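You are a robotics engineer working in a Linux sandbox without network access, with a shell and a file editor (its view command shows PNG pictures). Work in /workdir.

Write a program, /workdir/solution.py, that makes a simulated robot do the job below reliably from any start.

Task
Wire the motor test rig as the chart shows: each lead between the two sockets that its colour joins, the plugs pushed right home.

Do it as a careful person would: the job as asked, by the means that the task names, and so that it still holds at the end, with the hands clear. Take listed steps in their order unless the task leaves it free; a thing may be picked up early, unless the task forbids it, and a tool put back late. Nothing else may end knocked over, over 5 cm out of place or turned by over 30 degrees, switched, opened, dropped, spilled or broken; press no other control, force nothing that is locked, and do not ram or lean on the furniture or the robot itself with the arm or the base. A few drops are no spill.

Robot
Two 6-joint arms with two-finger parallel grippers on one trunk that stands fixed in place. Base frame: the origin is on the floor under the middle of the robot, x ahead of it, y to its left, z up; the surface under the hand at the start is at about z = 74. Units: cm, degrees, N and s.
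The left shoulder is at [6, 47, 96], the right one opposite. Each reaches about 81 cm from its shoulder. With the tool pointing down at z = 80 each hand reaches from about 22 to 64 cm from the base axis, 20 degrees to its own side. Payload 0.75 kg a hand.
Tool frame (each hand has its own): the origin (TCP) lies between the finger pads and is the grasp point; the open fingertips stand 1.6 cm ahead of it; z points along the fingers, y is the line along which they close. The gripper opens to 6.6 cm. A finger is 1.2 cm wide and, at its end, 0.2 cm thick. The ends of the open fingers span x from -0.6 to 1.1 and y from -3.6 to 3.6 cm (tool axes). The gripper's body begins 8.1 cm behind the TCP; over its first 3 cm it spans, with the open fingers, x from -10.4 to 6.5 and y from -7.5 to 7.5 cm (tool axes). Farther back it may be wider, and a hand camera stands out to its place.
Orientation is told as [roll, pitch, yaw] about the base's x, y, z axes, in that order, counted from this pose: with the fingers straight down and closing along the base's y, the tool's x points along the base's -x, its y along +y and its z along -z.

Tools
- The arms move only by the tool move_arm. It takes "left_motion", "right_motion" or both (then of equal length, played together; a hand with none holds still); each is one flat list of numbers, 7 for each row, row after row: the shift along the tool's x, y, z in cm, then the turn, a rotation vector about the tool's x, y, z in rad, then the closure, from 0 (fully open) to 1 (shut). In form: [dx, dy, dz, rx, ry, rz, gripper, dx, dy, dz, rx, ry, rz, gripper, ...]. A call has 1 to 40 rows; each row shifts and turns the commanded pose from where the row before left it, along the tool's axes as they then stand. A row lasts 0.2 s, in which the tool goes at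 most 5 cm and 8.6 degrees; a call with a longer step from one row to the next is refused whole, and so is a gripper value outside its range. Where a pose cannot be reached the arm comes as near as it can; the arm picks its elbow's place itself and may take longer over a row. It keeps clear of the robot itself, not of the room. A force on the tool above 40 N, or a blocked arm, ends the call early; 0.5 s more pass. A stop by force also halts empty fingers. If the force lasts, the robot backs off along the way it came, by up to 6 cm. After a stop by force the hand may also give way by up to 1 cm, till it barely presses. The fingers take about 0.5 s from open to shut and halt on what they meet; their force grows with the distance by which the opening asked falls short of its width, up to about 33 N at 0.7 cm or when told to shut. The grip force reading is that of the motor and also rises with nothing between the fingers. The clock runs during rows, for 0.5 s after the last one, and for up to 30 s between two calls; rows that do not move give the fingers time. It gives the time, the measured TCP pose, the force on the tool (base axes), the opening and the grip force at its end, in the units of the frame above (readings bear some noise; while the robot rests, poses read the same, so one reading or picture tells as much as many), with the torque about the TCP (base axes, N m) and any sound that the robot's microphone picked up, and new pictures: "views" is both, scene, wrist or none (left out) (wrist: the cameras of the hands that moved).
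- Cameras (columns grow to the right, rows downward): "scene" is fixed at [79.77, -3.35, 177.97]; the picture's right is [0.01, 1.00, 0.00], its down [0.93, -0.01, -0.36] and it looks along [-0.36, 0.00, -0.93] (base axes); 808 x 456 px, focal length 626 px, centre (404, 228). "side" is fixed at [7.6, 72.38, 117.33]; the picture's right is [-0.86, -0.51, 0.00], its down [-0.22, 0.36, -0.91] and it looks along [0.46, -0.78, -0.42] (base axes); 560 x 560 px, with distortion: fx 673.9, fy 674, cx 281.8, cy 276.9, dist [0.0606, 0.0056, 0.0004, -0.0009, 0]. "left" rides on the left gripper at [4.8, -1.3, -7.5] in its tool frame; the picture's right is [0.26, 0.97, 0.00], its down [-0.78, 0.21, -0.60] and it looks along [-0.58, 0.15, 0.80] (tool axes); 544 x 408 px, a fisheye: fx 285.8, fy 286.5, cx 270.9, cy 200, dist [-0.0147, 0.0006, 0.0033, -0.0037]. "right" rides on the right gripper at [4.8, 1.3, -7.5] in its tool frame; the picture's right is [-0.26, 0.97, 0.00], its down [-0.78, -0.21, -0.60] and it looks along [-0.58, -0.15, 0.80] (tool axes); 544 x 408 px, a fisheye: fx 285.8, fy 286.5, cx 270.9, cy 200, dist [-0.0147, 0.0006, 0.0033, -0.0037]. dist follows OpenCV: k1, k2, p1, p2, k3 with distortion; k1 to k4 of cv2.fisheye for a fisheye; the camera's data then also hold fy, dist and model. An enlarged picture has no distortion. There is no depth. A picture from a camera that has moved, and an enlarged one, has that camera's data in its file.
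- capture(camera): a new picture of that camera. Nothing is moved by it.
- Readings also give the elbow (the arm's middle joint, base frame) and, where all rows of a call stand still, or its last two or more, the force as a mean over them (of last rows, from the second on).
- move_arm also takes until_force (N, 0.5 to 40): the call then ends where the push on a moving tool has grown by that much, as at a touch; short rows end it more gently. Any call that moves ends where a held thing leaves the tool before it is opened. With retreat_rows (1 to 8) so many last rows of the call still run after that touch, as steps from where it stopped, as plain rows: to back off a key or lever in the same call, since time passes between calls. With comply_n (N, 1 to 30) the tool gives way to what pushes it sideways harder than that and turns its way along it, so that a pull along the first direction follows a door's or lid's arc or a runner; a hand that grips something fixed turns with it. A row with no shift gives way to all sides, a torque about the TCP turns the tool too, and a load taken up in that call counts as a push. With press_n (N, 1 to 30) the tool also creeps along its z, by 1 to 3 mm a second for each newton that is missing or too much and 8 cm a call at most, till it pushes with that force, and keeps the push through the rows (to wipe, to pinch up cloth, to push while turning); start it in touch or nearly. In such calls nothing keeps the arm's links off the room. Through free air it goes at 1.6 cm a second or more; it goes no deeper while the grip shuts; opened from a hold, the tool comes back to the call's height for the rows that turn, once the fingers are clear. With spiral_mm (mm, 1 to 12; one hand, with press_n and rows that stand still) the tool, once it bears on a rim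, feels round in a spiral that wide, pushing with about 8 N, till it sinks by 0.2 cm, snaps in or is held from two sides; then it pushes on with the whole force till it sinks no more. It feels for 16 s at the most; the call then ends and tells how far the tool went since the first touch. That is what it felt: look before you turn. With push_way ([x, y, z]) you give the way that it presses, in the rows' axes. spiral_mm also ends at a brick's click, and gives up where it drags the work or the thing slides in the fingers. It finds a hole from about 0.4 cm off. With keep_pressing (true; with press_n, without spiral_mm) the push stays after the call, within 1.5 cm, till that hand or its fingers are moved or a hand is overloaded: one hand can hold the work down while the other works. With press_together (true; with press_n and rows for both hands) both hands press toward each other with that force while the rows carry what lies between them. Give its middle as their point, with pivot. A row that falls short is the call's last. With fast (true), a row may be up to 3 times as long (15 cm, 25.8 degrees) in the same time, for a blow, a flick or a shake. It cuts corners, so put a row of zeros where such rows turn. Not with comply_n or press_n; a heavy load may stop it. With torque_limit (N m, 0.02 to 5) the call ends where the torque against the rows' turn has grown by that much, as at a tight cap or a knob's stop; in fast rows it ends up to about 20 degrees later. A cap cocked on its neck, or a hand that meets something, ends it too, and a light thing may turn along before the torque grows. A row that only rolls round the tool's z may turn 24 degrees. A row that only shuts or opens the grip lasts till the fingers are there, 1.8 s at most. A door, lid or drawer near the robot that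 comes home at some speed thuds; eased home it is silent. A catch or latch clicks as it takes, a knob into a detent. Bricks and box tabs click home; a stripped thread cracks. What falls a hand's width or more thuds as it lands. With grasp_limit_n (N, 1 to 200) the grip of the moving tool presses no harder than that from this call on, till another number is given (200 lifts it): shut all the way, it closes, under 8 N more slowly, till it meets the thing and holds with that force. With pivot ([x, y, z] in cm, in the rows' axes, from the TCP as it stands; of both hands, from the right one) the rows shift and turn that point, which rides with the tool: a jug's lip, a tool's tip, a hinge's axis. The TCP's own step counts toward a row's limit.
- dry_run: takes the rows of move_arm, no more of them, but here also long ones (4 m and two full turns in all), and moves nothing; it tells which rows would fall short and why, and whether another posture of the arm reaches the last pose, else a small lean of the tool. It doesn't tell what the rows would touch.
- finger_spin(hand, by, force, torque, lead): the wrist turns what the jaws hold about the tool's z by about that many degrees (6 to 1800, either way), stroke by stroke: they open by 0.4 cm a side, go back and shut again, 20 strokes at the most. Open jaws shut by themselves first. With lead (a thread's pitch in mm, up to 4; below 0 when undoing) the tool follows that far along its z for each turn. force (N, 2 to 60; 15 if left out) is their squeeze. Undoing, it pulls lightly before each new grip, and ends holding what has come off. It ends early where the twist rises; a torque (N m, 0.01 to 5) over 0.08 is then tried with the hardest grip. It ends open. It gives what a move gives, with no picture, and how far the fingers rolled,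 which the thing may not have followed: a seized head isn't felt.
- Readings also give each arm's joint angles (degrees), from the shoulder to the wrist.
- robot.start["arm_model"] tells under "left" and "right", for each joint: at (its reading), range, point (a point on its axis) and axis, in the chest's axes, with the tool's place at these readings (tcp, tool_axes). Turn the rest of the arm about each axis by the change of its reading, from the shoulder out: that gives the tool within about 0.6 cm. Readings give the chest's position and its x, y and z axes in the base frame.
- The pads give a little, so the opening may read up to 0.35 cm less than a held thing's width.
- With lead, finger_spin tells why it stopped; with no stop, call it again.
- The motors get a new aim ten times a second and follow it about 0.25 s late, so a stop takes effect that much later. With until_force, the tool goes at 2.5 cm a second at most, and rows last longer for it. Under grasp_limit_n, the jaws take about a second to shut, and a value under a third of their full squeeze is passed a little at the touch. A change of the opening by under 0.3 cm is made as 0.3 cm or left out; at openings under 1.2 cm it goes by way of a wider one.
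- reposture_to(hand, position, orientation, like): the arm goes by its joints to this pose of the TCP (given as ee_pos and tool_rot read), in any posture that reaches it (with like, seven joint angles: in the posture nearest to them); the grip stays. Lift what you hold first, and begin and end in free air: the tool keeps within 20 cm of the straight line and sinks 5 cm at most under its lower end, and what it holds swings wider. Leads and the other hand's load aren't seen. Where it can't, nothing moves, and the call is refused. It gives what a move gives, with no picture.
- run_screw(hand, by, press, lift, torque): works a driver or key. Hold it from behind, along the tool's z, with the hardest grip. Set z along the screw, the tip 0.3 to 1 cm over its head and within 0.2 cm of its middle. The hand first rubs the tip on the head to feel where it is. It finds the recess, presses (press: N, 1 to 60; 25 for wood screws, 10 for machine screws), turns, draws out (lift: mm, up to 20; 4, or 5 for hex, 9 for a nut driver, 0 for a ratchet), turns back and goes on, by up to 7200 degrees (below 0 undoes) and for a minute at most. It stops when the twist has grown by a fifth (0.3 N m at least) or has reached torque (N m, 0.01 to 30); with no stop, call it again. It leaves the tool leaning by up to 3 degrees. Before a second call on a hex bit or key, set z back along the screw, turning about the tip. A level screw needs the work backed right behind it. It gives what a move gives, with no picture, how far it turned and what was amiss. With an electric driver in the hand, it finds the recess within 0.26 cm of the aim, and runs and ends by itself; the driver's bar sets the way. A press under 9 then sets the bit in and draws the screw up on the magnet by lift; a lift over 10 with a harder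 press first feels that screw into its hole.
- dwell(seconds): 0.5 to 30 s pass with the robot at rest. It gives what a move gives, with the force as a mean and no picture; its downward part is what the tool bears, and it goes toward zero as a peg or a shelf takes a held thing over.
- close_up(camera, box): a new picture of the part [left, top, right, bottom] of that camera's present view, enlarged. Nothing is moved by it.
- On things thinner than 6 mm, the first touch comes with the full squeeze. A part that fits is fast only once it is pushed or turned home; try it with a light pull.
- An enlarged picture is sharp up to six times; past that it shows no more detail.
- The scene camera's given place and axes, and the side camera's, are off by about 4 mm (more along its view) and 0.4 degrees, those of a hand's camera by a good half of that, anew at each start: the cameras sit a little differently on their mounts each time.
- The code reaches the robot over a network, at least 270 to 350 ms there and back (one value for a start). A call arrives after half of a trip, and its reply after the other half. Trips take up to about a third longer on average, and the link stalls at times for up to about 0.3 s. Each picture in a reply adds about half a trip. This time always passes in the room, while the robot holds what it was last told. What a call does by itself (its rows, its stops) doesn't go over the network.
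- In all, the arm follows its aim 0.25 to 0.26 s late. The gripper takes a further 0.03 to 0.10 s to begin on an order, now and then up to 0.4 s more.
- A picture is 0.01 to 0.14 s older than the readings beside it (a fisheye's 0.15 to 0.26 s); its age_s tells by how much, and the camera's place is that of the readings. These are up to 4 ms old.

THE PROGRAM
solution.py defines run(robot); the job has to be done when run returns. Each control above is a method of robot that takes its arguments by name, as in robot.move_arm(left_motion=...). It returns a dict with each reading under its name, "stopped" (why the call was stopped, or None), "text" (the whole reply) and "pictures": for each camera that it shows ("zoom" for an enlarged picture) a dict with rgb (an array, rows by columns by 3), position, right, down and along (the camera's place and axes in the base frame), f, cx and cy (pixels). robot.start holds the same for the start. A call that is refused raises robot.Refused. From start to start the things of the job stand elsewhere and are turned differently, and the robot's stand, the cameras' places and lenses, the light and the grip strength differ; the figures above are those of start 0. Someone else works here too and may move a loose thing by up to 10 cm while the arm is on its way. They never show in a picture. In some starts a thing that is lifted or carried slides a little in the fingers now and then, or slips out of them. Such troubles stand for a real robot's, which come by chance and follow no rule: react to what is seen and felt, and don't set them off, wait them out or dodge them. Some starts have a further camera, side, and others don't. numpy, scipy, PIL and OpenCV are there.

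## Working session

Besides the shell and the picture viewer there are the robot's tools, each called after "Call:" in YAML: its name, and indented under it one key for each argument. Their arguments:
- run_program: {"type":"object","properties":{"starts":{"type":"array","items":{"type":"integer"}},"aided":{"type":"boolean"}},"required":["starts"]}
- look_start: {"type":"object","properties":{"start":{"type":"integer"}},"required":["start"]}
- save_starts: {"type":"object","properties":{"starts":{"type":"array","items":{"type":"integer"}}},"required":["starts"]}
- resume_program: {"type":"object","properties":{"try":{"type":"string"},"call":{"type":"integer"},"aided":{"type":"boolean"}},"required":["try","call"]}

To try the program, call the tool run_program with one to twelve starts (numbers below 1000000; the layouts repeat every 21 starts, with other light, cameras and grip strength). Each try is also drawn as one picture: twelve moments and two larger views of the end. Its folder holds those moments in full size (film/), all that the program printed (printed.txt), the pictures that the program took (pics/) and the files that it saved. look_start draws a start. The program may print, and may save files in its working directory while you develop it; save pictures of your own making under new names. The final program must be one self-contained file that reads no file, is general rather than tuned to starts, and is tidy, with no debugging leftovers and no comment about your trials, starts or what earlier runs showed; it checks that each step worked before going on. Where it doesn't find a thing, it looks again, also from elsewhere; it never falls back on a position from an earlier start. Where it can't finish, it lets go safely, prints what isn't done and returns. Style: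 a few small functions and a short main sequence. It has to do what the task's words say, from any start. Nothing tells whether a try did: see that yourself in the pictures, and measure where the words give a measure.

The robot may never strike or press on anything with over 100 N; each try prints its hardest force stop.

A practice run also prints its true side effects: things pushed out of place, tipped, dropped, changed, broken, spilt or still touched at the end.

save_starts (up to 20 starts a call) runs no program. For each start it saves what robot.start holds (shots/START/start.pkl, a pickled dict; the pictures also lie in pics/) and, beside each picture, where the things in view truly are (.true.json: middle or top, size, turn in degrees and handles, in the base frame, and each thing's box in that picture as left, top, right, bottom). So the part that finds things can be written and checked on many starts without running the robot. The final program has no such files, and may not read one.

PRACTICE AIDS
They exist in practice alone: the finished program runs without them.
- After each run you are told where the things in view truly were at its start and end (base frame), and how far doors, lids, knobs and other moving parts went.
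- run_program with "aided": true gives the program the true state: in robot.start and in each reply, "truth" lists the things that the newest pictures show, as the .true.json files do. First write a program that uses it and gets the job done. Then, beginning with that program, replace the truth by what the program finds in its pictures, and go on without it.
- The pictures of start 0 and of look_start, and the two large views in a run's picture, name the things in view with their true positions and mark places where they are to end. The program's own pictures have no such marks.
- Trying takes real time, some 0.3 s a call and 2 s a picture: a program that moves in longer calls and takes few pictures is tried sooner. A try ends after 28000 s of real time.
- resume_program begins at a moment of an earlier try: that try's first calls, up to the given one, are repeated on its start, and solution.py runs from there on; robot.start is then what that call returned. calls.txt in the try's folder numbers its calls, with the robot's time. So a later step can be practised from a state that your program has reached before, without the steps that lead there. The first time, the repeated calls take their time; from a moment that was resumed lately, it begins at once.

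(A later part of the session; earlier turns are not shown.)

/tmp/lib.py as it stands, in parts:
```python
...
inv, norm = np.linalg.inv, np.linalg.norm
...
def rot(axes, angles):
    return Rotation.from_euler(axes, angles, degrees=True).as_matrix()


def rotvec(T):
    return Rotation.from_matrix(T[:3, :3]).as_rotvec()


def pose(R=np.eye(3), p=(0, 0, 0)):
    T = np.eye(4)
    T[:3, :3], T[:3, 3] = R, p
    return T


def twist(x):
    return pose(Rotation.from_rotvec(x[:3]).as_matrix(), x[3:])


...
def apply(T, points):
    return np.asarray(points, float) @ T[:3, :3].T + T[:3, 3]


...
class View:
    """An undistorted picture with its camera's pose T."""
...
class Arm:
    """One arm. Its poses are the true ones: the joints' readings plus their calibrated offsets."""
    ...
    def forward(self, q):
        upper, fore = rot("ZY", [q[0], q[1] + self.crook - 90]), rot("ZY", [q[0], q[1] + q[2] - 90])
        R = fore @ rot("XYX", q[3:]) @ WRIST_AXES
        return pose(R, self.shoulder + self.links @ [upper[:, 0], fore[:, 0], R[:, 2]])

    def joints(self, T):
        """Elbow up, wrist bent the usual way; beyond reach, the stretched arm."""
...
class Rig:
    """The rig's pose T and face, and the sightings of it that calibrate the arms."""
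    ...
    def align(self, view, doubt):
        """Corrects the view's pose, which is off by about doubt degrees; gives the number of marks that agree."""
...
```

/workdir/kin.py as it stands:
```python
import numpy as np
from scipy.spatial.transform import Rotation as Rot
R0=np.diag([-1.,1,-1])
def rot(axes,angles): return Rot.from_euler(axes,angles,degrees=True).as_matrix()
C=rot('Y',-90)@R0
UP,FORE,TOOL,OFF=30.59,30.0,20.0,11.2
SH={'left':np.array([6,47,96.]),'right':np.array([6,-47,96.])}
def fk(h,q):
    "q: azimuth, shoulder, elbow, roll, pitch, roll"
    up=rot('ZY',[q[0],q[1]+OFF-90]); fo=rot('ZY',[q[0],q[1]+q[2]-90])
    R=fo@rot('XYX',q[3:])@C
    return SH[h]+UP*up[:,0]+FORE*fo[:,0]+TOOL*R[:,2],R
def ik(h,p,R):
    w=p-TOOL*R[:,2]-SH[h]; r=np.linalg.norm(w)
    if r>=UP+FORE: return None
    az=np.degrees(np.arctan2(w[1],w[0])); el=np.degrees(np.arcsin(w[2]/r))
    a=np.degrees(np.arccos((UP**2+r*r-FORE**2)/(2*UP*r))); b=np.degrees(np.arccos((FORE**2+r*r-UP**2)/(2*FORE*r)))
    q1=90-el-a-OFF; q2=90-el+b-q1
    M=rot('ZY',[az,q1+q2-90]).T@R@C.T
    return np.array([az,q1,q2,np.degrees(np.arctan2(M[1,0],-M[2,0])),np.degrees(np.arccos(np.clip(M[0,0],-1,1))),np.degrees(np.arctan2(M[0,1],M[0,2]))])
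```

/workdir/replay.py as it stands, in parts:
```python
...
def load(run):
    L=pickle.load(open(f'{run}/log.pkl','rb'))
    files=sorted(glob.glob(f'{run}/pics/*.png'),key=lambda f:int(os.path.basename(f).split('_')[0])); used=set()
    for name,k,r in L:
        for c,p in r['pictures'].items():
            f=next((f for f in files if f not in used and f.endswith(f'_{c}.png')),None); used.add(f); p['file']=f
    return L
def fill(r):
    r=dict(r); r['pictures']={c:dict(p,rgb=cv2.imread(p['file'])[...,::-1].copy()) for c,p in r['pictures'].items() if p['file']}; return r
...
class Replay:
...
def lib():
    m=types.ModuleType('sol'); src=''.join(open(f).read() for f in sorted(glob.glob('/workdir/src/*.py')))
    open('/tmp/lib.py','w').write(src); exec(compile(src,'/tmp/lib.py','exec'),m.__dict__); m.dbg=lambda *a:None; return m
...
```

```bash
cd /workdir && cat src/c_rig.py src/d_see.py && cat e5.py e6.py devwrap.py replay.py
```

```text
# ---------------------------------------------------------------- the rig

# In the rig's frame: x away from its user, y to the left, z = 0 on the modules' tops.
SOCKETS = {"SUPPLY +": (4.7, 11.9), "SUPPLY -": (4.7, 7.9), "METER COM": (4.7, 2.7), "METER V": (4.7, -1.1),
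           "METER A": (4.7, -4.9), "MOTOR +": (4.7, -9.1), "MOTOR -": (4.7, -12.7),
           "SWITCH IN": (-4.7, 10.2), "SWITCH OUT": (-4.7, 5.8),
           "SPEED LOW": (-4.7, -2.4), "SPEED WIPER": (-4.7, -6.4), "SPEED HIGH": (-4.7, -10.4)}
RED_SOCKETS = ("SUPPLY +", "METER V", "METER A", "MOTOR +")
BOARD = (-7.1, 12.2, -15.1, 15.1)  # boxes are (x from, x to, y from, y to)
MODULES = {(3.4, 11.6, 5.5, 14.2): (75, 110, 115), (3.4, 11.6, -6.9, 4.6): (215, 215, 200),
           (3.4, 11.6, -14.2, -7.7): (85, 85, 85), (-6.0, 1.5, 3.0, 12.9): (140, 140, 140),
           (-6.0, 1.5, -12.6, -0.2): (200, 190, 140)}
FITTINGS = ((-2.7, -0.7, 6.7, 9.3), (-2.7, -0.7, -7.4, -5.4), (6.8, 9.0, -13.7, -8.3))  # rocker, knob, motor
MARKS = [*SOCKETS.values(), *((x + 1.5, y) for x, y in SOCKETS.values()),  # sockets, labels, titles, displays
         *((x, y) for x in (8.6, 10.7) for y in (11.7, 9.9, 8.1, 0.7, -1.1, -2.9)), (10.7, -10), (10.7, -12),
         *((0.6, y) for y in (9.8, 8.0, 6.2, -5.4, -7.4))]
FACE = 24, 17  # pixels per cm and half width of the picture of the rig's face


def drawn_face():
    x, y = grid(*FACE)
    face = np.full(x.shape + (3,), (110, 145, 165), np.uint8)
    face[inside(x, y, BOARD)] = 150, 120, 80
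    for box, colour in MODULES.items():
        face[inside(x, y, box)] = colour
    for name, (sx, sy) in SOCKETS.items():
        r = np.hypot(x - sx, y - sy)
        face[r < .75] = (200, 70, 65) if name in RED_SOCKETS else 60
        face[r < .3] = 160
        face[r < .23] = 45
    return face


def flat_parts():
    x, y = grid(*FACE)
    tops = np.any([inside(x, y, box, -.25) for box in MODULES], 0)
    return (tops & ~np.any([inside(x, y, box, .2) for box in FITTINGS], 0)).astype(np.uint8)


def correlate(image, patch, mask):
    score = cv2.matchTemplate(image, patch, cv2.TM_CCOEFF_NORMED, mask=mask)
    return np.where(np.abs(score) <= 1, score, 0)


def best_of(score):
    return np.array(np.unravel_index(np.argmax(score), score.shape))


def search_rig(view):
    """(Score, rough pose) of the rig, found by sliding its drawing over a top view."""
    scale, half, plane = 3, 44, pose(p=(50, 0, DECK))
    top, middle = view.top_view(plane, scale, half), FACE[1] * scale
    face = cv2.resize(drawn_face(), (2 * middle,) * 2, interpolation=cv2.INTER_AREA)
    mask, found = inside(*grid(scale, FACE[1]), BOARD).astype(np.uint8), []
    for yaw in range(-45, 46, 3):
        M = cv2.getRotationMatrix2D((middle, middle), yaw, 1)
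        score = correlate(top, cv2.warpAffine(face, M, mask.shape), cv2.warpAffine(mask, M, mask.shape))
        found.append((score.max(), plane @ pose(rot("Z", yaw), (*(half - (best_of(score) + middle) / scale), 0))))
    return max(found, key=lambda f: f[0])


def peak(score):
    """The best match's shift (columns, rows) from the map's middle, or None."""
    i, j = best_of(score)
    if score[i, j] < .6 or not (0 < i < len(score) - 1 and 0 < j < len(score) - 1):
        return None
    fine = [(a - c) / (2 * (a + c - 2 * b) - 1e-9) for a, b, c in (score[i, j - 1:j + 2], score[i - 1:i + 2, j])]
    return np.array([j, i]) + fine - len(score) // 2


class Rig:
    """The rig's pose T and face, and the sightings of it that calibrate the arms."""

    def __init__(self, T, arms):
        self.T, self.rough, self.arms = T, T, arms
        self.face, self.marks, self.flat = drawn_face(), list(SOCKETS.values()), flat_parts()
        self.sightings = []

    def socket(self, name):
        return apply(self.T, (*SOCKETS[name], 0))

    def match(self, view, reach, shrink):
        """For each mark in view, its place and how well it matches at each shift in the shrunk picture."""
        S, size = np.diag([1 / shrink, 1 / shrink, 1]), tuple(s // shrink for s in view.size)
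        H = S @ view.homography(self.T, *FACE)
        rgb = cv2.GaussianBlur(cv2.warpAffine(cv2.blur(view.rgb, (2 * shrink - 1,) * 2), S[:2], size), (0, 0), .7)
        rgb = cv2.copyMakeBorder(rgb, *[reach] * 4, cv2.BORDER_REPLICATE)
        fine = cv2.warpPerspective(self.face, np.diag([3, 3, 1]) @ H, (3 * size[0], 3 * size[1]))
        face = cv2.GaussianBlur(fine, (0, 0), 2.5)[::3, ::3]
        flat = cv2.warpPerspective(self.flat, H, size, flags=cv2.INTER_NEAREST)
        for x, y in self.marks:
            square = [(x + a, y + b, 0) for a, b in 1.05 * np.array([(-1, -1), (-1, 1), (1, 1), (1, -1)])]
            px = view.pixels(apply(self.T, square)) / shrink
            (u0, v0), (u1, v1) = np.floor(px.min(0)).astype(int), np.ceil(px.max(0)).astype(int)
            if min(u0, v0) < 0 or u1 > size[0] or v1 > size[1] or v1 - v0 < 5:
                continue
            mask = np.zeros((v1 - v0, u1 - u0), np.uint8)
            mask = cv2.fillConvexPoly(mask, np.round(px - (u0, v0)).astype(np.int32), 1) & flat[v0:v1, u0:u1]
            patch = face[v0:v1, u0:u1]
            if mask.sum() >= 20 and patch[mask > 0].std(0).max() > 6:
                yield apply(self.T, (x, y, 0)), correlate(rgb[v0:v1 + 2 * reach, u0:u1 + 2 * reach], patch, mask)

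    def align(self, view, doubt):
        """Corrects the view's pose, which is off by about doubt degrees; gives the number of marks that agree."""
        f, start, spread = view.K[0, 0], view.T, doubt * np.repeat([.01, .2], 3)
        maps = [score for _, score in self.match(view, int(f * np.radians(doubt) / 2) + 3, 2)]
        if not maps:
            return 0
        votes = sum(cv2.dilate(np.maximum(m, 0) ** 3, np.ones((5, 5))) for m in maps)
        dv, du = 2 * (best_of(cv2.GaussianBlur(votes, (0, 0), 1.5)) - len(votes) // 2)
        x = np.array([dv / f, -du / f, 0, 0, 0, 0])
        for reach, shrink in ((7, 2), (5, 1), (3, 1)):
            view.T = start @ twist(x)
            shifts = [(point, peak(score)) for point, score in self.match(view, reach, shrink)]
            pairs = [(point, view.pixels(point) + shrink * d) for point, d in shifts if d is not None]
            if len(pairs) < 3:
                view.T = start
                return 0
            points, px = map(np.array, zip(*pairs))
            for width in (reach * shrink / 2, .6 * shrink):
                x = least_squares(lambda x: np.r_[(view.pixels(points, start @ twist(x)) - px).ravel(), x / spread / 2],
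                                  x, loss="cauchy", f_scale=width, x_scale=spread).x
        view.T = start @ twist(x)
        return int((norm(view.pixels(points) - px, axis=1) < 1.2).sum())

    def note(self, view):
        self.sightings.append((view.arm, view.q, inv(self.T) @ view.T))

    def calibrate(self):
        """Fits the rig's pose, the joints' offsets and the cameras' mounts to all sightings."""
        spread = np.r_[.03, 1, 1, .15, np.tile(np.r_[1.5, 1, 1, 3, 3, 3, [.004] * 3, [.25] * 3], 2)]

        def misfit(x):
            self.T = self.rough @ twist(np.r_[0, 0, x[:4]])
            for arm, part in zip(self.arms, x[4:].reshape(2, 12)):
                arm.offsets, arm.mount_error = part[:6].copy(), part[6:].copy()
            errors = [inv(self.T @ seen) @ arm.camera(q) for arm, q, seen in self.sightings]
            return np.concatenate([np.r_[rotvec(E) / .0025, E[:3, 3] / .07] for E in errors] + [x / spread])

        return misfit(least_squares(misfit, 0 * spread, x_scale=spread, loss="soft_l1", f_scale=2).x)

    def photograph(self, views):
        """Replaces the drawn face by the one that the aligned views show."""
        x, y = grid(*FACE)
        points, tops, weights = apply(self.T, np.dstack([x, y, 0 * x])), [], []
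        for view in views:
            to_camera = view.T[:3, 3] - points
            sharpness = view.K[0, 0] * to_camera[..., 2] / norm(to_camera, axis=2) ** 2
            weights.append(sharpness ** 4 * (view.top_view(self.T, *FACE, np.float32(~fingers(view, .25))) > .99))
            tops.append(view.top_view(self.T, *FACE))
        seen = np.sum(weights, 0) > 0
        self.face = np.take_along_axis(np.array(tops), np.argmax(weights, 0)[None, ..., None], 0)[0]
        self.flat, self.marks = self.flat & seen, MARKS


# ---------------------------------------------------------------- plugs in pictures


def fingers(view, margin):
    """Where the fingers, grown by the margin, hide a hand camera's view."""
    mask, tool = np.zeros(view.size[::-1], np.uint8), view.T @ inv(view.arm.mount @ twist(view.arm.mount_error))
    outline = np.array([(.5, 0, 1.6), (.5, .2, 1.6), (2.7, .3, -4.6), (2.7, 2.6, -4.6), (2, .4, -6.6), (2, 2.6, -6.6)])
    outline += margin * np.array([(1, -1, 1), (1, 1, 1), (1, -1, 0), (1, 1, 0), (1, -1, 0), (1, 1, 0)])
    for side in (1, -1):
        points = np.vstack([(outline + (0, view.width / 2, 0)) * (x, side, 1) for x in (1, -1)])
        cv2.fillConvexPoly(mask, cv2.convexHull(view.pixels(apply(tool, points)).astype(np.int32)), 1)
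    return mask.astype(np.uint8) > 0

def survey(robot, arms):
    score, T = search_rig(View(robot.start["pictures"]["scene"]))
    rig, views = Rig(T, arms), []
    for arm in arms:
        arm.swing(pose(leaning(0, 0), (30, 30 * arm.sign, 100)))
    for arm in arms:
        for heading, lean, back, height in ((-55, 5, 8, 14), (-10, 10, 10, 16), (-10, 45, 6, 13), (-70, 45, 6, 13)):
            R = leaning(heading * arm.sign, lean)
            for extra in range(0, 30):
                away = unit(np.r_[(arm.shoulder - T[:3, 3])[:2], 0])
                goal = pose(R, T[:3, 3] - back * rot("Z", heading * arm.sign)[:, 0] + height * UP + extra * away)
                if arm.ease(goal) > 3: break
            arm.swing(goal, 1)
            views.append(arm.look())
            n = rig.align(views[-1], 7)
            dbg(arm.side, extra, n)
            if n >= 6: rig.note(views[-1])
        arm.swing(pose(leaning(0, 0), (30, 30 * arm.sign, 100)))
    dbg(rig.calibrate().std())
    for v in views:
        v.T = v.arm.camera(v.q); dbg(rig.align(v, 1.5))
    rig.photograph(views); rig.sightings = []
    for v in views:
        n = rig.align(v, 1.5); dbg(n)
        if n >= 10: rig.note(v)
    dbg(rig.calibrate().std(), rig.T[:3, 3], arms[0].offsets, arms[0].mount_error, arms[1].offsets, arms[1].mount_error)
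    rig.views = views
    return rig

def settle(arm, goal, axes=(1,1,1), tol=.07, n=4):
    for i in range(n):
        e = (goal[:3, 3] - arm.tool[:3, 3]) * axes
        dbg('settle', e)
        if norm(e) < tol: break
        arm.nudge(e)

def run(robot):
    global rig, arms
    arms = [Arm(robot, s) for s in ("left", "right")]
    rig = survey(robot, arms)
    arm = arms[0]
    c=np.array([36.9,28.4,74.55]); az=19
    u=rot('Z',az)[:,0]; R=leaning(az,-40); G=np.array([0,0,1.3])
    T=pose(R,c+0.75*u-R@G)
    arm.grip=.6
    arm.swing(shifted(T,8*UP))
    arm.slide(shifted(T,1.5*UP)); settle(arm,shifted(T,1.5*UP),(1,1,0),.15)
    arm.look(NEAR)
    for i in range(7):
        arm.nudge(-.4*UP); dbg(arm.tool[:3,3]-T[:3,3],arm.force,(arm.reading-arm.aim)[:3,3])
    arm.open_to(0); dbg(arm.width,arm.tool[:3,3]-T[:3,3])
    arm.look(NEAR)
    arm.slide(shifted(T,8*UP))
    arm.look((210,50,330,200))
    R=leaning(-15,50); S=rig.socket('SUPPLY +')
    H=pose(R,S+3.4*UP-R@G)
    arm.swing(shifted(H,9*UP))
    arm.look((210,50,330,200))
    arm.slide(shifted(H,1*UP),rest=1); settle(arm,shifted(H,1*UP))
    v=arm.look(NEAR); T0=v.T; dbg(rig.align(v,1.5),(v.T-T0)[:3,3])
    arm.look((210,50,330,200))
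def run(robot):
    arms = [Arm(robot, s) for s in ("left", "right")]
    score, T = search_rig(View(robot.start["pictures"]["scene"]))
    rng=np.random.default_rng(1)
    for arm in arms:
        arm.swing(pose(leaning(0, 0), (28, 35 * arm.sign, 100)))
    for arm in arms:
        goals=[]
        while len(goals)<26:
            lean=[-42,-42,-25,-10,10,30,50][len(goals)%7]
            R=leaning(rng.uniform(-110,110),lean)@rot('X',rng.uniform(-15,15))
            G=pose(R,(rng.uniform(30,56),T[1,3]+rng.uniform(-25,25),rng.uniform(83,98)))
            cam=inv(G@arm.mount)
            q=apply(cam,apply(T,[(x,y,0) for x,y in SOCKETS.values()]))
            u,v=q[:,0]/q[:,2],q[:,1]/q[:,2]
            vis=(q[:,2]>0)&(abs(u)<.8)&(v>-.9)&(v<.5)&((v<-.28)|(abs(u)<.28))
            if arm.ease(G)>3 and vis.sum()>=8 and apply(G,(-11,0,-11))[0]<64 and G[1,3]*arm.sign>-14: goals.append(G)
        goals.sort(key=lambda G:arm.joints(G)[5])
        for G in goals:
            a,b=arm.joints(arm.aim),arm.joints(G)
            if min(P[2,3] for P in arm.sweep(a,b))<83: continue
            arm.swing(G,2); arm.look()
        arm.swing(pose(leaning(0, 0), (28, 35 * arm.sign, 100)))

# ---- dev only
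import pickle as _pickle, time as _time, traceback as _tb
class _Log:
    def __init__(s, robot):
        s._r, s.log, s.start, s.Refused = robot, [], robot.start, robot.Refused
        s._keep('start', {}, robot.start)
    def _keep(s, name, k, r):
        r = dict(r); r['pictures'] = {c: {a: b for a, b in p.items() if a != 'rgb'} for c, p in r.get('pictures', {}).items()}
        s.log.append((name, k, r))
    def __getattr__(s, name):
        def f(**k):
            r = getattr(s._r, name)(**k); s._keep(name, k, r); return r
        return f
_notes = []
def dbg(*a):
    _notes.append(f"[{len(_robot.log)-1}] " + ' '.join(str(np.round(x, 2)) if isinstance(x, (float, np.ndarray)) else str(x) for x in a))
    if _live: print(_notes[-1])
_run, _live = run, False
def run(robot):
    global _robot
    _robot = _Log(robot); np.set_printoptions(suppress=True, precision=2, linewidth=200)
    try: _run(_robot)
    except Exception: _notes.append(_tb.format_exc()); raise
    finally:
        if not _live:
            _pickle.dump(_robot.log, open('log.pkl', 'wb')); open('notes.txt', 'w').write('\n'.join(_notes) + '\n')
import pickle,glob,cv2,numpy as np,types,sys,os
def load(run):
    L=pickle.load(open(f'{run}/log.pkl','rb'))
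    files=sorted(glob.glob(f'{run}/pics/*.png'),key=lambda f:int(os.path.basename(f).split('_')[0])); used=set()
    for name,k,r in L:
        for c,p in r['pictures'].items():
            f=next((f for f in files if f not in used and f.endswith(f'_{c}.png')),None); used.add(f); p['file']=f
    return L
def fill(r):
    r=dict(r); r['pictures']={c:dict(p,rgb=cv2.imread(p['file'])[...,::-1].copy()) for c,p in r['pictures'].items() if p['file']}; return r
class End(BaseException): pass
class Replay:
    class Refused(Exception): pass
    def __init__(s,run,upto=1e9):
        s.L=load(run); s.i=0; s.start=fill(s.L[0][2]); s.upto=upto
    def __getattr__(s,name):
        def f(**k):
            s.i+=1
            if s.i>=min(len(s.L),s.upto+1): raise End('end')
            if s.L[s.i][0]!=name: raise End(f'diverged at {s.i}: {name} vs {s.L[s.i][0]}')
            return fill(s.L[s.i][2])
        return f
def module(path):
    m=types.ModuleType('sol'); exec(compile(open(path).read(),path,'exec'),m.__dict__); m._live=True; return m
def lib():
    m=types.ModuleType('sol'); src=''.join(open(f).read() for f in sorted(glob.glob('/workdir/src/*.py')))
    open('/tmp/lib.py','w').write(src); exec(compile(src,'/tmp/lib.py','exec'),m.__dict__); m.dbg=lambda *a:None; return m
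np.set_printoptions(suppress=True,precision=2,linewidth=200)
```

```bash
cd /workdir && ls runs runs/008_start0 && cat t3.py && cat runs/007_start0/notes.txt
```

```text
runs:
003_start0
004_start0
005_start0
006_start1
006_start10
006_start12
006_start3
007_start0
008_start0
008_start29
008_start3
008_start9

runs/008_start0:
calls.txt
film
film.png
log.pkl
notes.txt
pics
printed.txt
solution.py
from vis import *
from kin import *
from devlib import rpy
import pickle
np.set_printoptions(suppress=True,precision=2,linewidth=170)
out=pickle.load(open('cal.pkl','rb'))
def data(s,h):
    D=[]
    for (ss,i),(hh,n,q,T0,T,r) in out.items():
        if ss==s and hh==h and n>=10:
            tool=pose(rpy(r[h+'_tool_rot']),r[h+'_ee_pos'])
            q=ik(h,tool[:3,3],tool[:3,:3]); D.append((q,inv(tool)@T0,T,i))
    return D
def F(h,q): p,R=fk(h,q); return pose(R,p)
def grav(h,q):
    e=1e-3; m=np.array([-1,0,-9.])
    z=lambda q: apply(F(h,q),m)[2]
    return np.array([-(z(q+e*np.eye(6)[j])-z(q))/np.radians(e) for j in range(6)])
for mode in (0,1):
  for s in (1,3,10,12):
    D={h:data(s,h) for h in SH}
    def res(x,pr=True):
        r=[]
        W=twist([0,0,x[0],x[1],x[2],x[3]])
        for k,h in enumerate(SH):
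            y=x[4+k*20:24+k*20]
            for q,M,T,i in D[h]:
                dq=y[:6].copy()
                if mode: g=grav(h,q); dq[1:]+=y[12:17]*g[1:]/np.array([40,30,10,10,10])
                E=inv(W@T)@F(h,q+dq)@M@twist(y[6:12])
                r+=[*np.degrees(Rot.from_matrix(E[:3,:3]).as_rotvec()),*E[:3,3]*3]
        if pr: r+=list(.2*x/np.r_[.005,.7,.7,.2,np.tile(np.r_[[2]*6,[.004]*3,[.15]*3,[1]*8],2)])
        return np.array(r)
    x=least_squares(res,np.zeros(44)).x; r=res(x,False).reshape(-1,6)/[1,1,1,3,3,3]
    print(mode,s,'rms',r.std(0),'max',np.abs(r).max(0),'W',x[:4])
    for k in(0,1): y=x[4+k*20:24+k*20]; print('    dq',y[:6],'mount',np.degrees(y[6:9]),y[9:12],y[12:17] if mode else '')
[4] left 6 12
[6] left 7 8
[8] left 1 11
[10] left 0 9
[13] right 0 10
[15] right 0 9
[17] right 0 11
[19] right 0 9
[20] 0.93
[20] 12
[20] 8
[20] 11
[20] 9
[20] 10
[20] 9
[20] 11
[20] 9
[20] 36
[20] 33
[20] 41
[20] 31
[20] 39
[20] 34
[20] 39
[20] 35
[20] 0.57 [ 50.47 -10.67  78.06] [-0.45  0.5  -0.37  0.58 -3.8   1.63] [ 0.    0.    0.   -0.02 -0.28  0.43] [-0.7   0.29  0.06  0.77 -3.17 -1.02] [ 0.    0.    0.   -0.03 -0.03  0.11]
[22] settle [ 0.03  0.27 -0.  ]
[23] settle [-0.01  0.22 -0.  ]
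[24] settle [-0.09  0.1  -0.  ]
[26] [ 0.1  -0.03  1.51] [-1.4  0.2  3.3] [ 0.09 -0.52  0.41]
[27] [ 0.05 -0.03  1.09] [-2.6 -0.2  3.7] [ 0.04 -0.52  0.39]
[28] [-0.05  0.05  0.64] [-4.1  0.6  2.8] [-0.05 -0.45  0.35]
[29] [-0.02  0.03  0.38] [-5.8  0.6  5.9] [-0.02 -0.47  0.49]
[30] [-0.05 -0.01 -0.19] [-5.7  1.5  3.6] [-0.05 -0.52  0.32]
[31] [-0.05  0.04 -0.43] [-7.2  2.4  9.1] [-0.05 -0.47  0.48]
[32] [-0.04  0.04 -0.44] [-8.   3.8 19.1] [-0.03 -0.47  0.87]
[33] 1.04 [ 0.01  0.18 -0.43]
[39] settle [ 0.    0.24 -0.73]
[40] settle [0.05 0.06 0.  ]
[41] settle [ 0.01 -0.02  0.16]
[42] settle [-0.   -0.08  0.19]
[44] 10 [-0.1  -0.04  0.02]
```

View /workdir/start0/pics/000_scene.png

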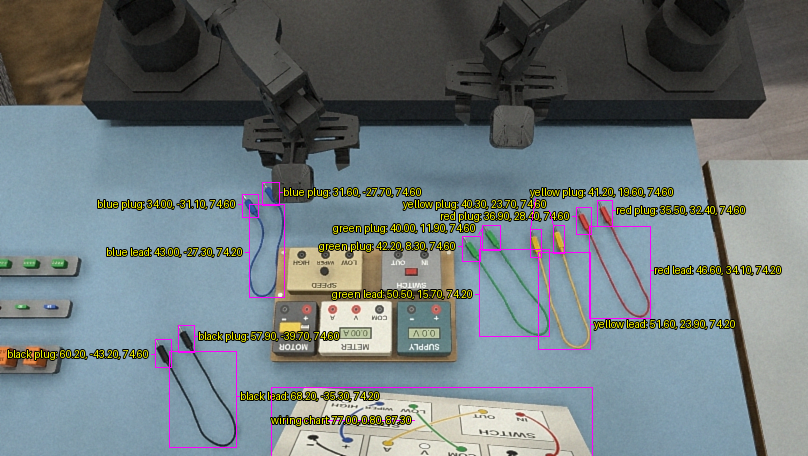

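```bash
cd /workdir && cat > t5.py <<'EOF'
from replay import *
import pickle
m=lib()
face=cv2.imread('face.png')[...,::-1].copy()
out={}
for s,y in ((0,-10.1),(3,-5.1),(9,-15.1),(29,-0.1)):
    r=Replay(f'runs/008_start{s}')
    arms={h:m.Arm(r,h) for h in('left','right')}
    rig=m.Rig(m.pose(p=(49.3,y,78)),list(arms.values()))
    rig.face=face; rig.marks=m.MARKS
    D=[]
    prev=None
    for i,(name,k,rep) in enumerate(r.L):
        if name=='move_arm':
            h='left' if 'left_motion' in k else 'right'
            prev=(h,k,rep)
        if name=='close_up':
            rep=fill(rep); arm=arms[k['camera']]
            v=m.View(rep['pictures']['zoom']); v.arm=arm; v.q=arm.joints(v.T@m.inv(arm.mount)); v.width=6.6
            T0=v.T.copy()
            n=rig.align(v,7); n=rig.align(v,1.5) if n else 0
            D.append(dict(h=arm.side,q=v.q,T0=T0,T=v.T.copy(),n=n,i=i,rep={a:b for a,b in prev[2].items() if a!='pictures'},file=rep['pictures']['zoom']['file']))
    print(s,[d['n'] for d in D])
    out[s]=D
pickle.dump(out,open('cal2.pkl','wb'))
EOF
time python3 t5.py
```

```text
0 [38, 33, 34, 40, 35, 40, 33, 33, 31, 30, 26, 42, 37, 34, 19, 36, 32, 41, 30, 34, 33, 36, 30, 41, 41, 30, 37, 34, 26, 40, 33, 42, 42, 33, 37, 37, 35, 28, 41, 36, 41, 40, 36, 29, 42, 41, 30, 37, 29, 35, 39, 35]
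3 [38, 28, 43, 29, 27, 28, 43, 39, 34, 43, 27, 38, 31, 35, 38, 35, 33, 29, 23, 27, 34, 21, 28, 28, 27, 35, 35, 41, 41, 33, 36, 33, 38, 38, 42, 28, 31, 34, 34, 38, 35, 37, 37, 34, 28, 26, 35, 30, 40, 38, 34, 29]
9 [37, 31, 39, 30, 34, 37, 43, 32, 41, 27, 31, 27, 36, 34, 25, 38, 38, 23, 38, 30, 33, 40, 41, 30, 41, 39, 38, 40, 34, 42, 40, 27, 41, 37, 37, 27, 0, 35, 38, 38, 42, 31, 35, 28, 39, 32, 32, 37, 34, 27, 38, 31]
29 [29, 39, 30, 38, 39, 32, 42, 38, 39, 38, 30, 31, 32, 33, 27, 38, 39, 28, 30, 25, 31, 33, 34, 27, 41, 18, 41, 41, 37, 32, 27, 35, 27, 33, 37, 28, 40, 33, 28, 28, 35, 42, 25, 35, 37, 39, 39, 42, 40, 31, 34, 35]
real	2m56.930s
user	3m15.719s
sys	0m22.113s
```

```bash
cd /workdir && cat > t6.py <<'EOF'
from replay import *
import pickle,sys
from scipy.optimize import least_squares
m=lib(); inv=m.inv
out=pickle.load(open('cal2.pkl','rb'))
def grav(arm,q):
    e=1e-2; c=np.array([-1,0,-9.])
    z=lambda q: m.apply(arm.forward(q),c)[2]
    return np.array([-(z(q+e*np.eye(6)[j])-z(q))/np.radians(e) for j in range(6)])
for s in (0,3,9,29):
    r=Replay(f'runs/008_start{s}')
    arms={h:m.Arm(r,h) for h in('left','right')}
    D={h:[d for d in out[s] if d['h']==h and d['n']>=18] for h in arms}
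    for h in arms:
        for d in D[h]: d['g']=grav(arms[h],d['q'])
    for mode in (0,1,2):
        def res(x,pr=True):
            r=[]; W=m.twist([0,0,x[0],x[1],x[2],x[3]])
            for k,h in enumerate(arms):
                y=x[4+k*20:24+k*20]; arm=arms[h]
                for d in D[h]:
                    dq=y[:6].copy()
                    if mode==1: dq[1:]+=y[12:17]*d['g'][1:]/np.array([40,30,10,10,10])
                    if mode==2: dq[1:]+=y[12:17]*np.tanh(d['g'][1:]/1)
                    E=inv(W@d['T'])@arm.forward(d['q']+dq)@arm.mount@m.twist(y[6:12])
                    r+=[*np.degrees(m.rotvec(E)),*E[:3,3]*3]
            if pr: r+=list(.1*x/np.r_[.005,.7,.7,.2,np.tile(np.r_[[2]*6,[.004]*3,[.25]*3,[1]*8],2)])
            return np.array(r)
        x=least_squares(res,np.zeros(44),max_nfev=6).x; R=res(x,False).reshape(-1,6)/[1,1,1,3,3,3]
        print(mode,s,'rms',R.std(0),'max',np.abs(R).max(0),'W',x[:4])
        for k in(0,1): y=x[4+k*20:24+k*20]; print('    dq',y[:6],'mount',np.degrees(y[6:9]),y[9:12],y[12:17] if mode else '')
EOF
time python3 t6.py
```

```text
0 0 rms [0.11 0.09 0.07 0.07 0.06 0.06] max [0.4  0.28 0.19 0.18 0.18 0.19] W [ 0.    1.27 -0.22  0.26]
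    dq [-0.28 -0.05  0.13  0.84 -3.64  1.67] mount [-0.05  0.02  0.04] [ 0.01 -0.29  0.41] 
    dq [-0.56  0.15 -0.12  0.86 -3.27 -0.92] mount [ 0.12 -0.07 -0.07] [ 0.08 -0.05  0.26] 
1 0 rms [0.1  0.09 0.08 0.07 0.06 0.06] max [0.29 0.3  0.28 0.18 0.18 0.2 ] W [ 0.    1.26 -0.22  0.26]
    dq [-0.28 -0.05  0.01  0.8  -3.66  1.66] mount [-0.04  0.03  0.05] [ 0.01 -0.31  0.43] [-0.03  0.15  0.18  0.1  -0.29]
    dq [-0.56  0.08 -0.05  0.87 -3.27 -0.92] mount [ 0.12 -0.07 -0.07] [ 0.07 -0.06  0.26] [ 0.04 -0.05  0.05  0.   -0.01]
2 0 rms [0.1  0.09 0.07 0.07 0.06 0.06] max [0.37 0.29 0.26 0.18 0.18 0.19] W [ 0.    1.26 -0.22  0.26]
    dq [-0.28 -0.07  0.13  0.82 -3.67  1.66] mount [-0.04  0.03  0.05] [ 0.01 -0.3   0.42] [-0.02  0.03  0.05  0.05 -0.09]
    dq [-0.56  0.11 -0.09  0.87 -3.27 -0.92] mount [ 0.12 -0.07 -0.07] [ 0.07 -0.06  0.26] [ 0.03 -0.02  0.03  0.    0.  ]
0 3 rms [0.12 0.17 0.12 0.09 0.08 0.05] max [0.38 0.45 0.3  0.24 0.22 0.15] W [-0.01 -0.17 -0.08  0.49]
    dq [ 0.59 -0.77  0.52 -2.84 -0.54  2.73] mount [-0.21 -0.1  -0.02] [-0.1   0.12  0.32] 
    dq [-1.53 -0.35  0.31  2.85  1.86  2.1 ] mount [ 0.22 -0.19 -0.12] [ 0.13  0.32 -0.04] 
1 3 rms [0.13 0.15 0.1  0.09 0.08 0.05] max [0.36 0.36 0.24 0.25 0.21 0.14] W [-0.01 -0.21 -0.07  0.56]
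    dq [ 0.57 -1.08  0.39 -2.84 -0.51  2.69] mount [-0.2  -0.11 -0.03] [-0.1   0.13  0.31] [ 0.15  0.19  0.03 -0.03 -1.1 ]
    dq [-1.47 -0.84  0.75  2.72  1.88  2.14] mount [ 0.22 -0.16 -0.09] [ 0.13  0.34 -0.08] [ 0.36 -0.42 -0.42 -0.06 -0.71]
2 3 rms [0.13 0.15 0.12 0.09 0.08 0.05] max [0.4  0.32 0.29 0.24 0.21 0.15] W [-0.01 -0.17 -0.08  0.48]
    dq [ 0.6  -0.62  0.42 -2.84 -0.56  2.71] mount [-0.21 -0.1  -0.02] [-0.1   0.12  0.33] [-0.15  0.1   0.01  0.03 -0.39]
    dq [-1.52 -0.24  0.24  2.76  1.84  2.08] mount [ 0.2  -0.17 -0.1 ] [ 0.13  0.33 -0.06] [-0.06  0.06 -0.16 -0.04 -0.29]
0 9 rms [0.13 0.15 0.11 0.06 0.08 0.07] max [0.36 0.34 0.33 0.16 0.2  0.19] W [ 0.01  0.31 -0.25  0.08]
    dq [ 0.58  0.15  0.19  0.88  0.48 -3.26] mount [-0.21 -0.1  -0.13] [-0.05 -0.03 -0.34] 
    dq [ 1.81  0.4  -0.21 -2.94 -2.6   4.25] mount [ 0.05 -0.22 -0.08] [-0.15 -0.01  0.22] 
1 9 rms [0.11 0.14 0.1  0.06 0.08 0.07] max [0.25 0.3  0.24 0.16 0.2  0.19] W [ 0.01  0.34 -0.25  0.04]
    dq [ 0.59  0.55  0.31  0.88  0.53 -3.24] mount [-0.25 -0.09 -0.12] [-0.04 -0.01 -0.34] [-0.22 -0.15 -0.03 -0.29 -0.83]
    dq [ 1.8   0.7  -0.34 -2.97 -2.64  4.23] mount [ 0.06 -0.23 -0.09] [-0.16 -0.    0.22] [-0.19  0.1  -0.15 -0.06 -1.55]
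2 9 rms [0.12 0.14 0.12 0.06 0.08 0.07] max [0.31 0.35 0.24 0.16 0.2  0.19] W [ 0.01  0.31 -0.25  0.07]
    dq [ 0.57  0.13  0.17  0.87  0.53 -3.27] mount [-0.22 -0.09 -0.12] [-0.04 -0.02 -0.34] [ 0.03  0.04  0.01 -0.11 -0.26]
    dq [ 1.81  0.33 -0.16 -2.96 -2.62  4.25] mount [ 0.05 -0.22 -0.08] [-0.15 -0.    0.22] [ 0.08 -0.04 -0.07  0.   -0.49]
0 29 rms [0.14 0.13 0.08 0.08 0.07 0.07] max [0.41 0.34 0.19 0.2  0.2  0.21] W [-0.01  0.33 -0.07  0.2 ]
    dq [-0.77  0.03  0.04  0.68 -2.15  2.15] mount [0.18 0.03 0.05] [ 0.02 -0.27  0.2 ] 
    dq [-0.73 -0.1   0.24  0.28  0.2   0.77] mount [ 0.02 -0.17 -0.1 ] [-0.2   0.32  0.  ] 
1 29 rms [0.14 0.12 0.09 0.07 0.07 0.07] max [0.41 0.29 0.36 0.2  0.17 0.22] W [-0.01  0.34 -0.06  0.18]
    dq [-0.78  0.38 -0.91  0.72 -2.18  2.14] mount [0.19 0.02 0.05] [ 0.01 -0.28  0.2 ] [-0.26  0.94 -0.08 -0.01 -1.22]
    dq [-0.75 -0.19  0.41  0.29  0.19  0.76] mount [ 0.02 -0.17 -0.1 ] [-0.2   0.31  0.01] [ 0.07 -0.15  0.05 -0.08  0.1 ]
2 29 rms [0.14 0.12 0.08 0.08 0.07 0.07] max [0.43 0.34 0.18 0.21 0.2  0.21] W [-0.01  0.33 -0.07  0.2 ]
    dq [-0.77  0.03  0.02  0.7  -2.16  2.14] mount [0.18 0.01 0.04] [ 0.02 -0.27  0.21] [ 0.01  0.01 -0.04  0.05 -0.34]
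    dq [-0.74 -0.08  0.2   0.28  0.2   0.76] mount [ 0.02 -0.17 -0.1 ] [-0.2   0.32  0.  ] [-0.02  0.05  0.01 -0.03  0.05]
real	0m16.670s
user	0m22.848s
sys	0m0.063s
```

```bash
cd /workdir && cat > t7.py <<'EOF'
from replay import *
import pickle,sys
from scipy.optimize import least_squares
m=lib(); inv=m.inv
out=pickle.load(open('cal2.pkl','rb'))
for s in (0,9):
    r=Replay(f'runs/008_start{s}')
    arms={h:m.Arm(r,h) for h in('left','right')}
    print(arms['left'].links, arms['left'].shoulder, arms['right'].shoulder)
    for h,arm in arms.items():
        print(s,h)
        for d in [d for d in out[s] if d['h']==h and d['n']>=18][::2]:
            Tt=d['T']@inv(arm.mount); Tr=arm.forward(d['q'])
            print(np.round(d['q']),'dp',Tt[:3,3]-Tr[:3,3],'dq',arm.joints(Tt)-d['q'],'rot(base)',np.degrees(m.rotvec(Tt@inv(Tr))))
EOF
python3 t7.py
```

```text
[30.58 30.   19.97] [ 5.99 47.02 96.01] [  5.99 -46.98  96.01]
0 left
[ -47.   44.   50.   -6.   60. -144.] dp [-0.51 -0.86 -0.14] dq [-1.29 -2.01  5.03  1.33 -6.59  0.84] rot(base) [-1.48 -3.74 -1.59]
[ -41.   44.   53.  -32.   56. -128.] dp [-0.38 -0.61 -0.23] dq [-1.36 -2.11  5.    0.41 -6.55  2.41] rot(base) [-0.87 -4.16  0.18]
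[ -45.   29.   85.  -39.   33. -119.] dp [-0.18 -0.35 -0.27] dq [-1.31 -0.69  2.61 -0.52 -5.55  2.7 ] rot(base) [-0.48 -4.19  0.09]
[ -40.   26.   82.  -41.   49. -108.] dp [-0.23 -0.4  -0.53] dq [-1.36 -1.16  3.4  -0.31 -5.93  2.74] rot(base) [-0.6  -4.16  0.37]
[ -51.   49.   41.  -22.   73. -102.] dp [-0.54 -0.78 -0.51] dq [-1.35 -2.72  6.54  0.77 -7.36  2.17] rot(base) [-1.96 -3.59 -0.59]
[-49.  34.  67. -24.  63. -96.] dp [-0.37 -0.72 -0.51] dq [-1.32 -1.31  3.71  0.57 -6.02  1.72] rot(base) [-1.78 -3.64 -0.62]
[-63.  27.  90.  22.  39. -30.] dp [-1.01 -1.1  -0.27] dq [-1.41 -0.28  2.23  2.74 -4.98 -1.26] rot(base) [-2.23 -2.08 -3.38]
[-60.  38.  72.  -3.  61.  -9.] dp [-0.57 -0.93 -0.61] dq [-1.38 -0.71  3.02  1.12 -5.94  0.49] rot(base) [-2.58 -2.84 -2.04]
[-63.  27.  71.  14.  91.   8.] dp [-0.54 -0.82 -1.  ] dq [-1.43 -1.44  4.12  0.92 -6.06 -0.1 ] rot(base) [-2.57 -2.06 -2.93]
[-51.  44.  54.  -5.  72.  41.] dp [-0.48 -0.82 -0.6 ] dq [-1.28 -2.    5.29  1.1  -7.07  0.86] rot(base) [-2.15 -3.42 -1.83]
[-26.  33.  74. -31.  57.  43.] dp [-0.1  -0.29 -0.34] dq [-0.99 -1.71  3.97  0.29 -5.84  2.28] rot(base) [ 0.08 -4.19 -0.17]
[-34.  39.  78.  -9.  55.  76.] dp [-0.14 -0.48 -0.41] dq [-0.92 -1.26  3.64  0.69 -5.99  1.27] rot(base) [-1.08 -3.75 -1.69]
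[-36.  18. 107. -68.  37.  97.] dp [-0.16  0.17 -0.79] dq [-1.37 -0.72  2.5  -1.8  -5.09  4.02] rot(base) [ 1.53 -3.87  0.89]
0 right
[  20.    4.  134.   81.   42. -127.] dp [-0.01 -0.33 -0.69] dq [ 1.43 -0.95  2.14  3.34 -4.94 -2.26] rot(base) [-2.01 -1.74 -2.86]
[  12.   23.  110.   43.   48. -115.] dp [ 0.06 -0.09 -0.51] dq [ 0.57 -1.03  3.02  2.27 -5.45 -1.95] rot(base) [-0.6  -3.11 -2.05]
[ 22.   6. 107.  12.  57. -91.] dp [-0.05  0.5  -0.28] dq [ 0.77 -1.39  2.93  0.55 -5.07  0.26] rot(base) [ 1.4  -3.07 -0.65]
[ 15.  11.  98.  11.  61. -89.] dp [-0.04  0.37 -0.26] dq [ 0.48 -1.64  3.31  0.63 -5.15 -0.11] rot(base) [ 1.11 -3.22 -0.59]
[ 31.  17.  83.  10.  76. -69.] dp [-0.1   0.81 -0.38] dq [ 0.75 -1.22  2.82  0.69 -4.79  0.17] rot(base) [ 2.09 -2.34 -0.36]
[ 44.  27.  71.  -9.  88. -33.] dp [-0.41  0.9  -0.75] dq [ 0.79 -1.38  3.43  0.8  -5.07  0.7 ] rot(base) [ 2.75 -1.62  0.7 ]
[12. 44. 64. 43. 83. 67.] dp [ 0.12  0.17 -0.63] dq [ 0.03 -1.93  4.85  1.41 -5.62 -2.52] rot(base) [ 0.83 -2.75 -2.24]
[ 4. 27. 79. 45. 74. 78.] dp [ 0.23 -0.14 -0.47] dq [-0.12 -1.59  3.83  1.48 -4.96 -2.25] rot(base) [ 0.32 -2.76 -2.28]
[15. 19. 97. 47. 65. 82.] dp [ 0.25 -0.03 -0.57] dq [ 0.09 -1.14  3.21  2.   -4.91 -2.27] rot(base) [ 0.57 -2.67 -2.38]
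[20. 21. 85. 26. 60. 90.] dp [ 0.23  0.08 -0.2 ] dq [ 0.05 -1.33  3.23  1.45 -5.05 -1.39] rot(base) [ 1.38 -2.84 -1.33]
[ 42.  49.  45.  10.  84. 102.] dp [-0.23  0.7  -0.5 ] dq [ 0.47 -2.66  6.21  0.82 -7.09 -0.63] rot(base) [ 2.85 -2.19 -0.26]
[ 46.  27.  70.   6.  73. 120.] dp [-0.29  0.8  -0.35] dq [ 0.7  -1.51  3.63  0.59 -5.62  0.11] rot(base) [ 2.86 -2.02 -0.06]
[ 44. -10. 122.  13.  43. 131.] dp [-0.14  0.73  0.04] dq [ 1.34 -0.82  1.87  0.12 -4.69  1.15] rot(base) [ 2.52 -2.2  -0.71]
[30.59 30.   19.97] [ 6.01 47.02 96.  ] [  6.01 -46.98  96.  ]
9 left
[ -47.   44.   56.  -20.   41. -137.] dp [ 0.16  0.28 -0.24] dq [ 0.1   0.4  -0.83  1.4   1.33 -3.51] rot(base) [0.56 1.77 2.02]
[ -57.   19.  102.  -26.   20. -134.] dp [ 0.19  0.44 -0.3 ] dq [ 0.39  0.09 -0.16  1.79  1.22 -3.75] rot(base) [0.69 1.84 1.84]
[ -44.   47.   50.  -35.   56. -132.] dp [ 0.25  0.29 -0.23] dq [ 0.17  0.86 -1.81  1.59  1.83 -3.82] rot(base) [1.46 1.88 1.87]
[ -36.   33.   76.  -35.   40. -116.] dp [ 0.11  0.24 -0.03] dq [ 0.1   0.29 -1.03  1.98  1.45 -4.24] rot(base) [0.59 2.04 1.88]
[ -35.   33.   78.  -41.   44. -111.] dp [ 0.15  0.23 -0.04] dq [ 0.15  0.39 -1.17  1.87  1.46 -4.2 ] rot(base) [0.8  2.16 1.78]
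[ -48.   38.   57.  -22.   69. -104.] dp [ 0.22  0.22 -0.22] dq [-0.03  0.69 -1.21  1.31  1.29 -3.43] rot(base) [1.56 1.01 2.48]
[-74.  34.  85.  60.  55. -95.] dp [ 0.09  0.36 -0.23] dq [-0.14  0.17  0.81  1.6   0.49 -3.99] rot(base) [-1.44 -0.86  1.97]
[-49.  22.  96.  -1.  32. -14.] dp [-0.16  0.43 -0.32] dq [-0.04 -0.26  0.96  1.12 -0.23 -3.47] rot(base) [-0.14  0.87  2.42]
[-65.  36.  57.  13.  97.   7.] dp [ 0.06  0.41 -0.07] dq [-0.09 -0.22  0.74  0.9   0.25 -3.13] rot(base) [ 0.66 -1.31  2.91]
[-51.  42.  42.   3. 106.  21.] dp [0.04 0.32 0.09] dq [-0.05  0.11 -0.26  0.83  0.87 -3.04] rot(base) [ 1.29 -0.69  3.08]
[-46.  22. 107. -26.  26.  42.] dp [-0.15  0.59 -0.23] dq [ 0.38 -0.31  0.79  0.21  0.36 -2.35] rot(base) [0.19 1.58 2.18]
[-45.  45.  48.  12.  85.  62.] dp [0.08 0.41 0.15] dq [ 0.12  0.18 -0.54  0.67  1.2  -2.84] rot(base) [ 0.54 -0.27  3.11]
[-41.  31.  94. -67.  19.  75.] dp [-0.25  0.35 -0.36] dq [ 0.36 -0.1   0.82 -1.23  0.68 -0.86] rot(base) [-0.7   2.21  1.12]
9 right
[  -2.   30.   88.   32.   70. -117.] dp [-0.3   0.2  -0.95] dq [ 1.56 -1.11  2.69 -2.65 -4.45  4.12] rot(base) [-3.66 -0.22 -2.78]
[  4.  41.  73.  32.  79. -97.] dp [-0.24  0.28 -1.09] dq [ 1.54 -1.08  2.86 -2.8  -4.52  4.02] rot(base) [-4.01 -0.51 -2.84]
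[ 23.  28.  68.  -2.  96. -48.] dp [ 0.33  0.28 -0.63] dq [ 1.48 -0.86  2.44 -2.97 -4.    4.82] rot(base) [-2.44 -4.02 -2.64]
[ 36.  25.  79.   8.  70. -35.] dp [ 0.06  0.65 -0.5 ] dq [ 1.94 -0.43  1.69 -3.59 -3.8   5.45] rot(base) [-1.02 -3.29 -2.95]
[ 50.  17.  97. -10.  79.  11.] dp [ 0.09  0.71 -0.42] dq [ 2.07 -0.07  1.1  -3.11 -2.87  5.8 ] rot(base) [-0.04 -4.76 -1.69]
[ -1.  35.  67.  35. 105.  48.] dp [-0.57  0.15 -1.3 ] dq [ 1.13 -1.81  4.07 -3.1  -4.15  3.31] rot(base) [-4.87  0.61 -2.83]
[ 8. 28. 85. 47. 72. 59.] dp [-0.73  0.13 -1.3 ] dq [ 1.31 -1.27  3.32 -2.24 -3.97  3.11] rot(base) [-3.28  0.9  -2.64]
[ 23.  -1. 114.  30.  60.  74.] dp [-0.43  0.11 -0.81] dq [ 2.11 -1.12  2.35 -2.74 -3.97  4.9 ] rot(base) [-2.01 -1.2  -2.92]
[18. 19. 96. 46. 67. 78.] dp [-0.76  0.19 -1.15] dq [ 1.8  -1.25  2.88 -2.34 -4.17  3.79] rot(base) [-3.24  0.07 -2.68]
[13. 42. 74. 47. 68. 86.] dp [-0.85  0.24 -1.22] dq [ 1.41 -1.41  3.83 -1.88 -4.33  2.8 ] rot(base) [-3.09  0.53 -2.6 ]
[ 36.  47.  49.   9.  77. 104.] dp [-0.44  0.53 -0.58] dq [ 1.71 -2.23  5.25 -2.93 -5.66  4.67] rot(base) [-0.7  -3.07 -3.17]
[ 27.  17.  98.  24.  52. 122.] dp [-0.42  0.4  -0.56] dq [ 1.84 -0.82  2.23 -2.49 -3.88  4.5 ] rot(base) [-1.11 -1.49 -2.55]
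[ 54.  39.  58. -10.  89. 142.] dp [-0.45  0.88 -0.51] dq [ 2.09 -1.    3.05 -2.99 -4.22  5.89] rot(base) [ 0.75 -4.57 -2.46]
```

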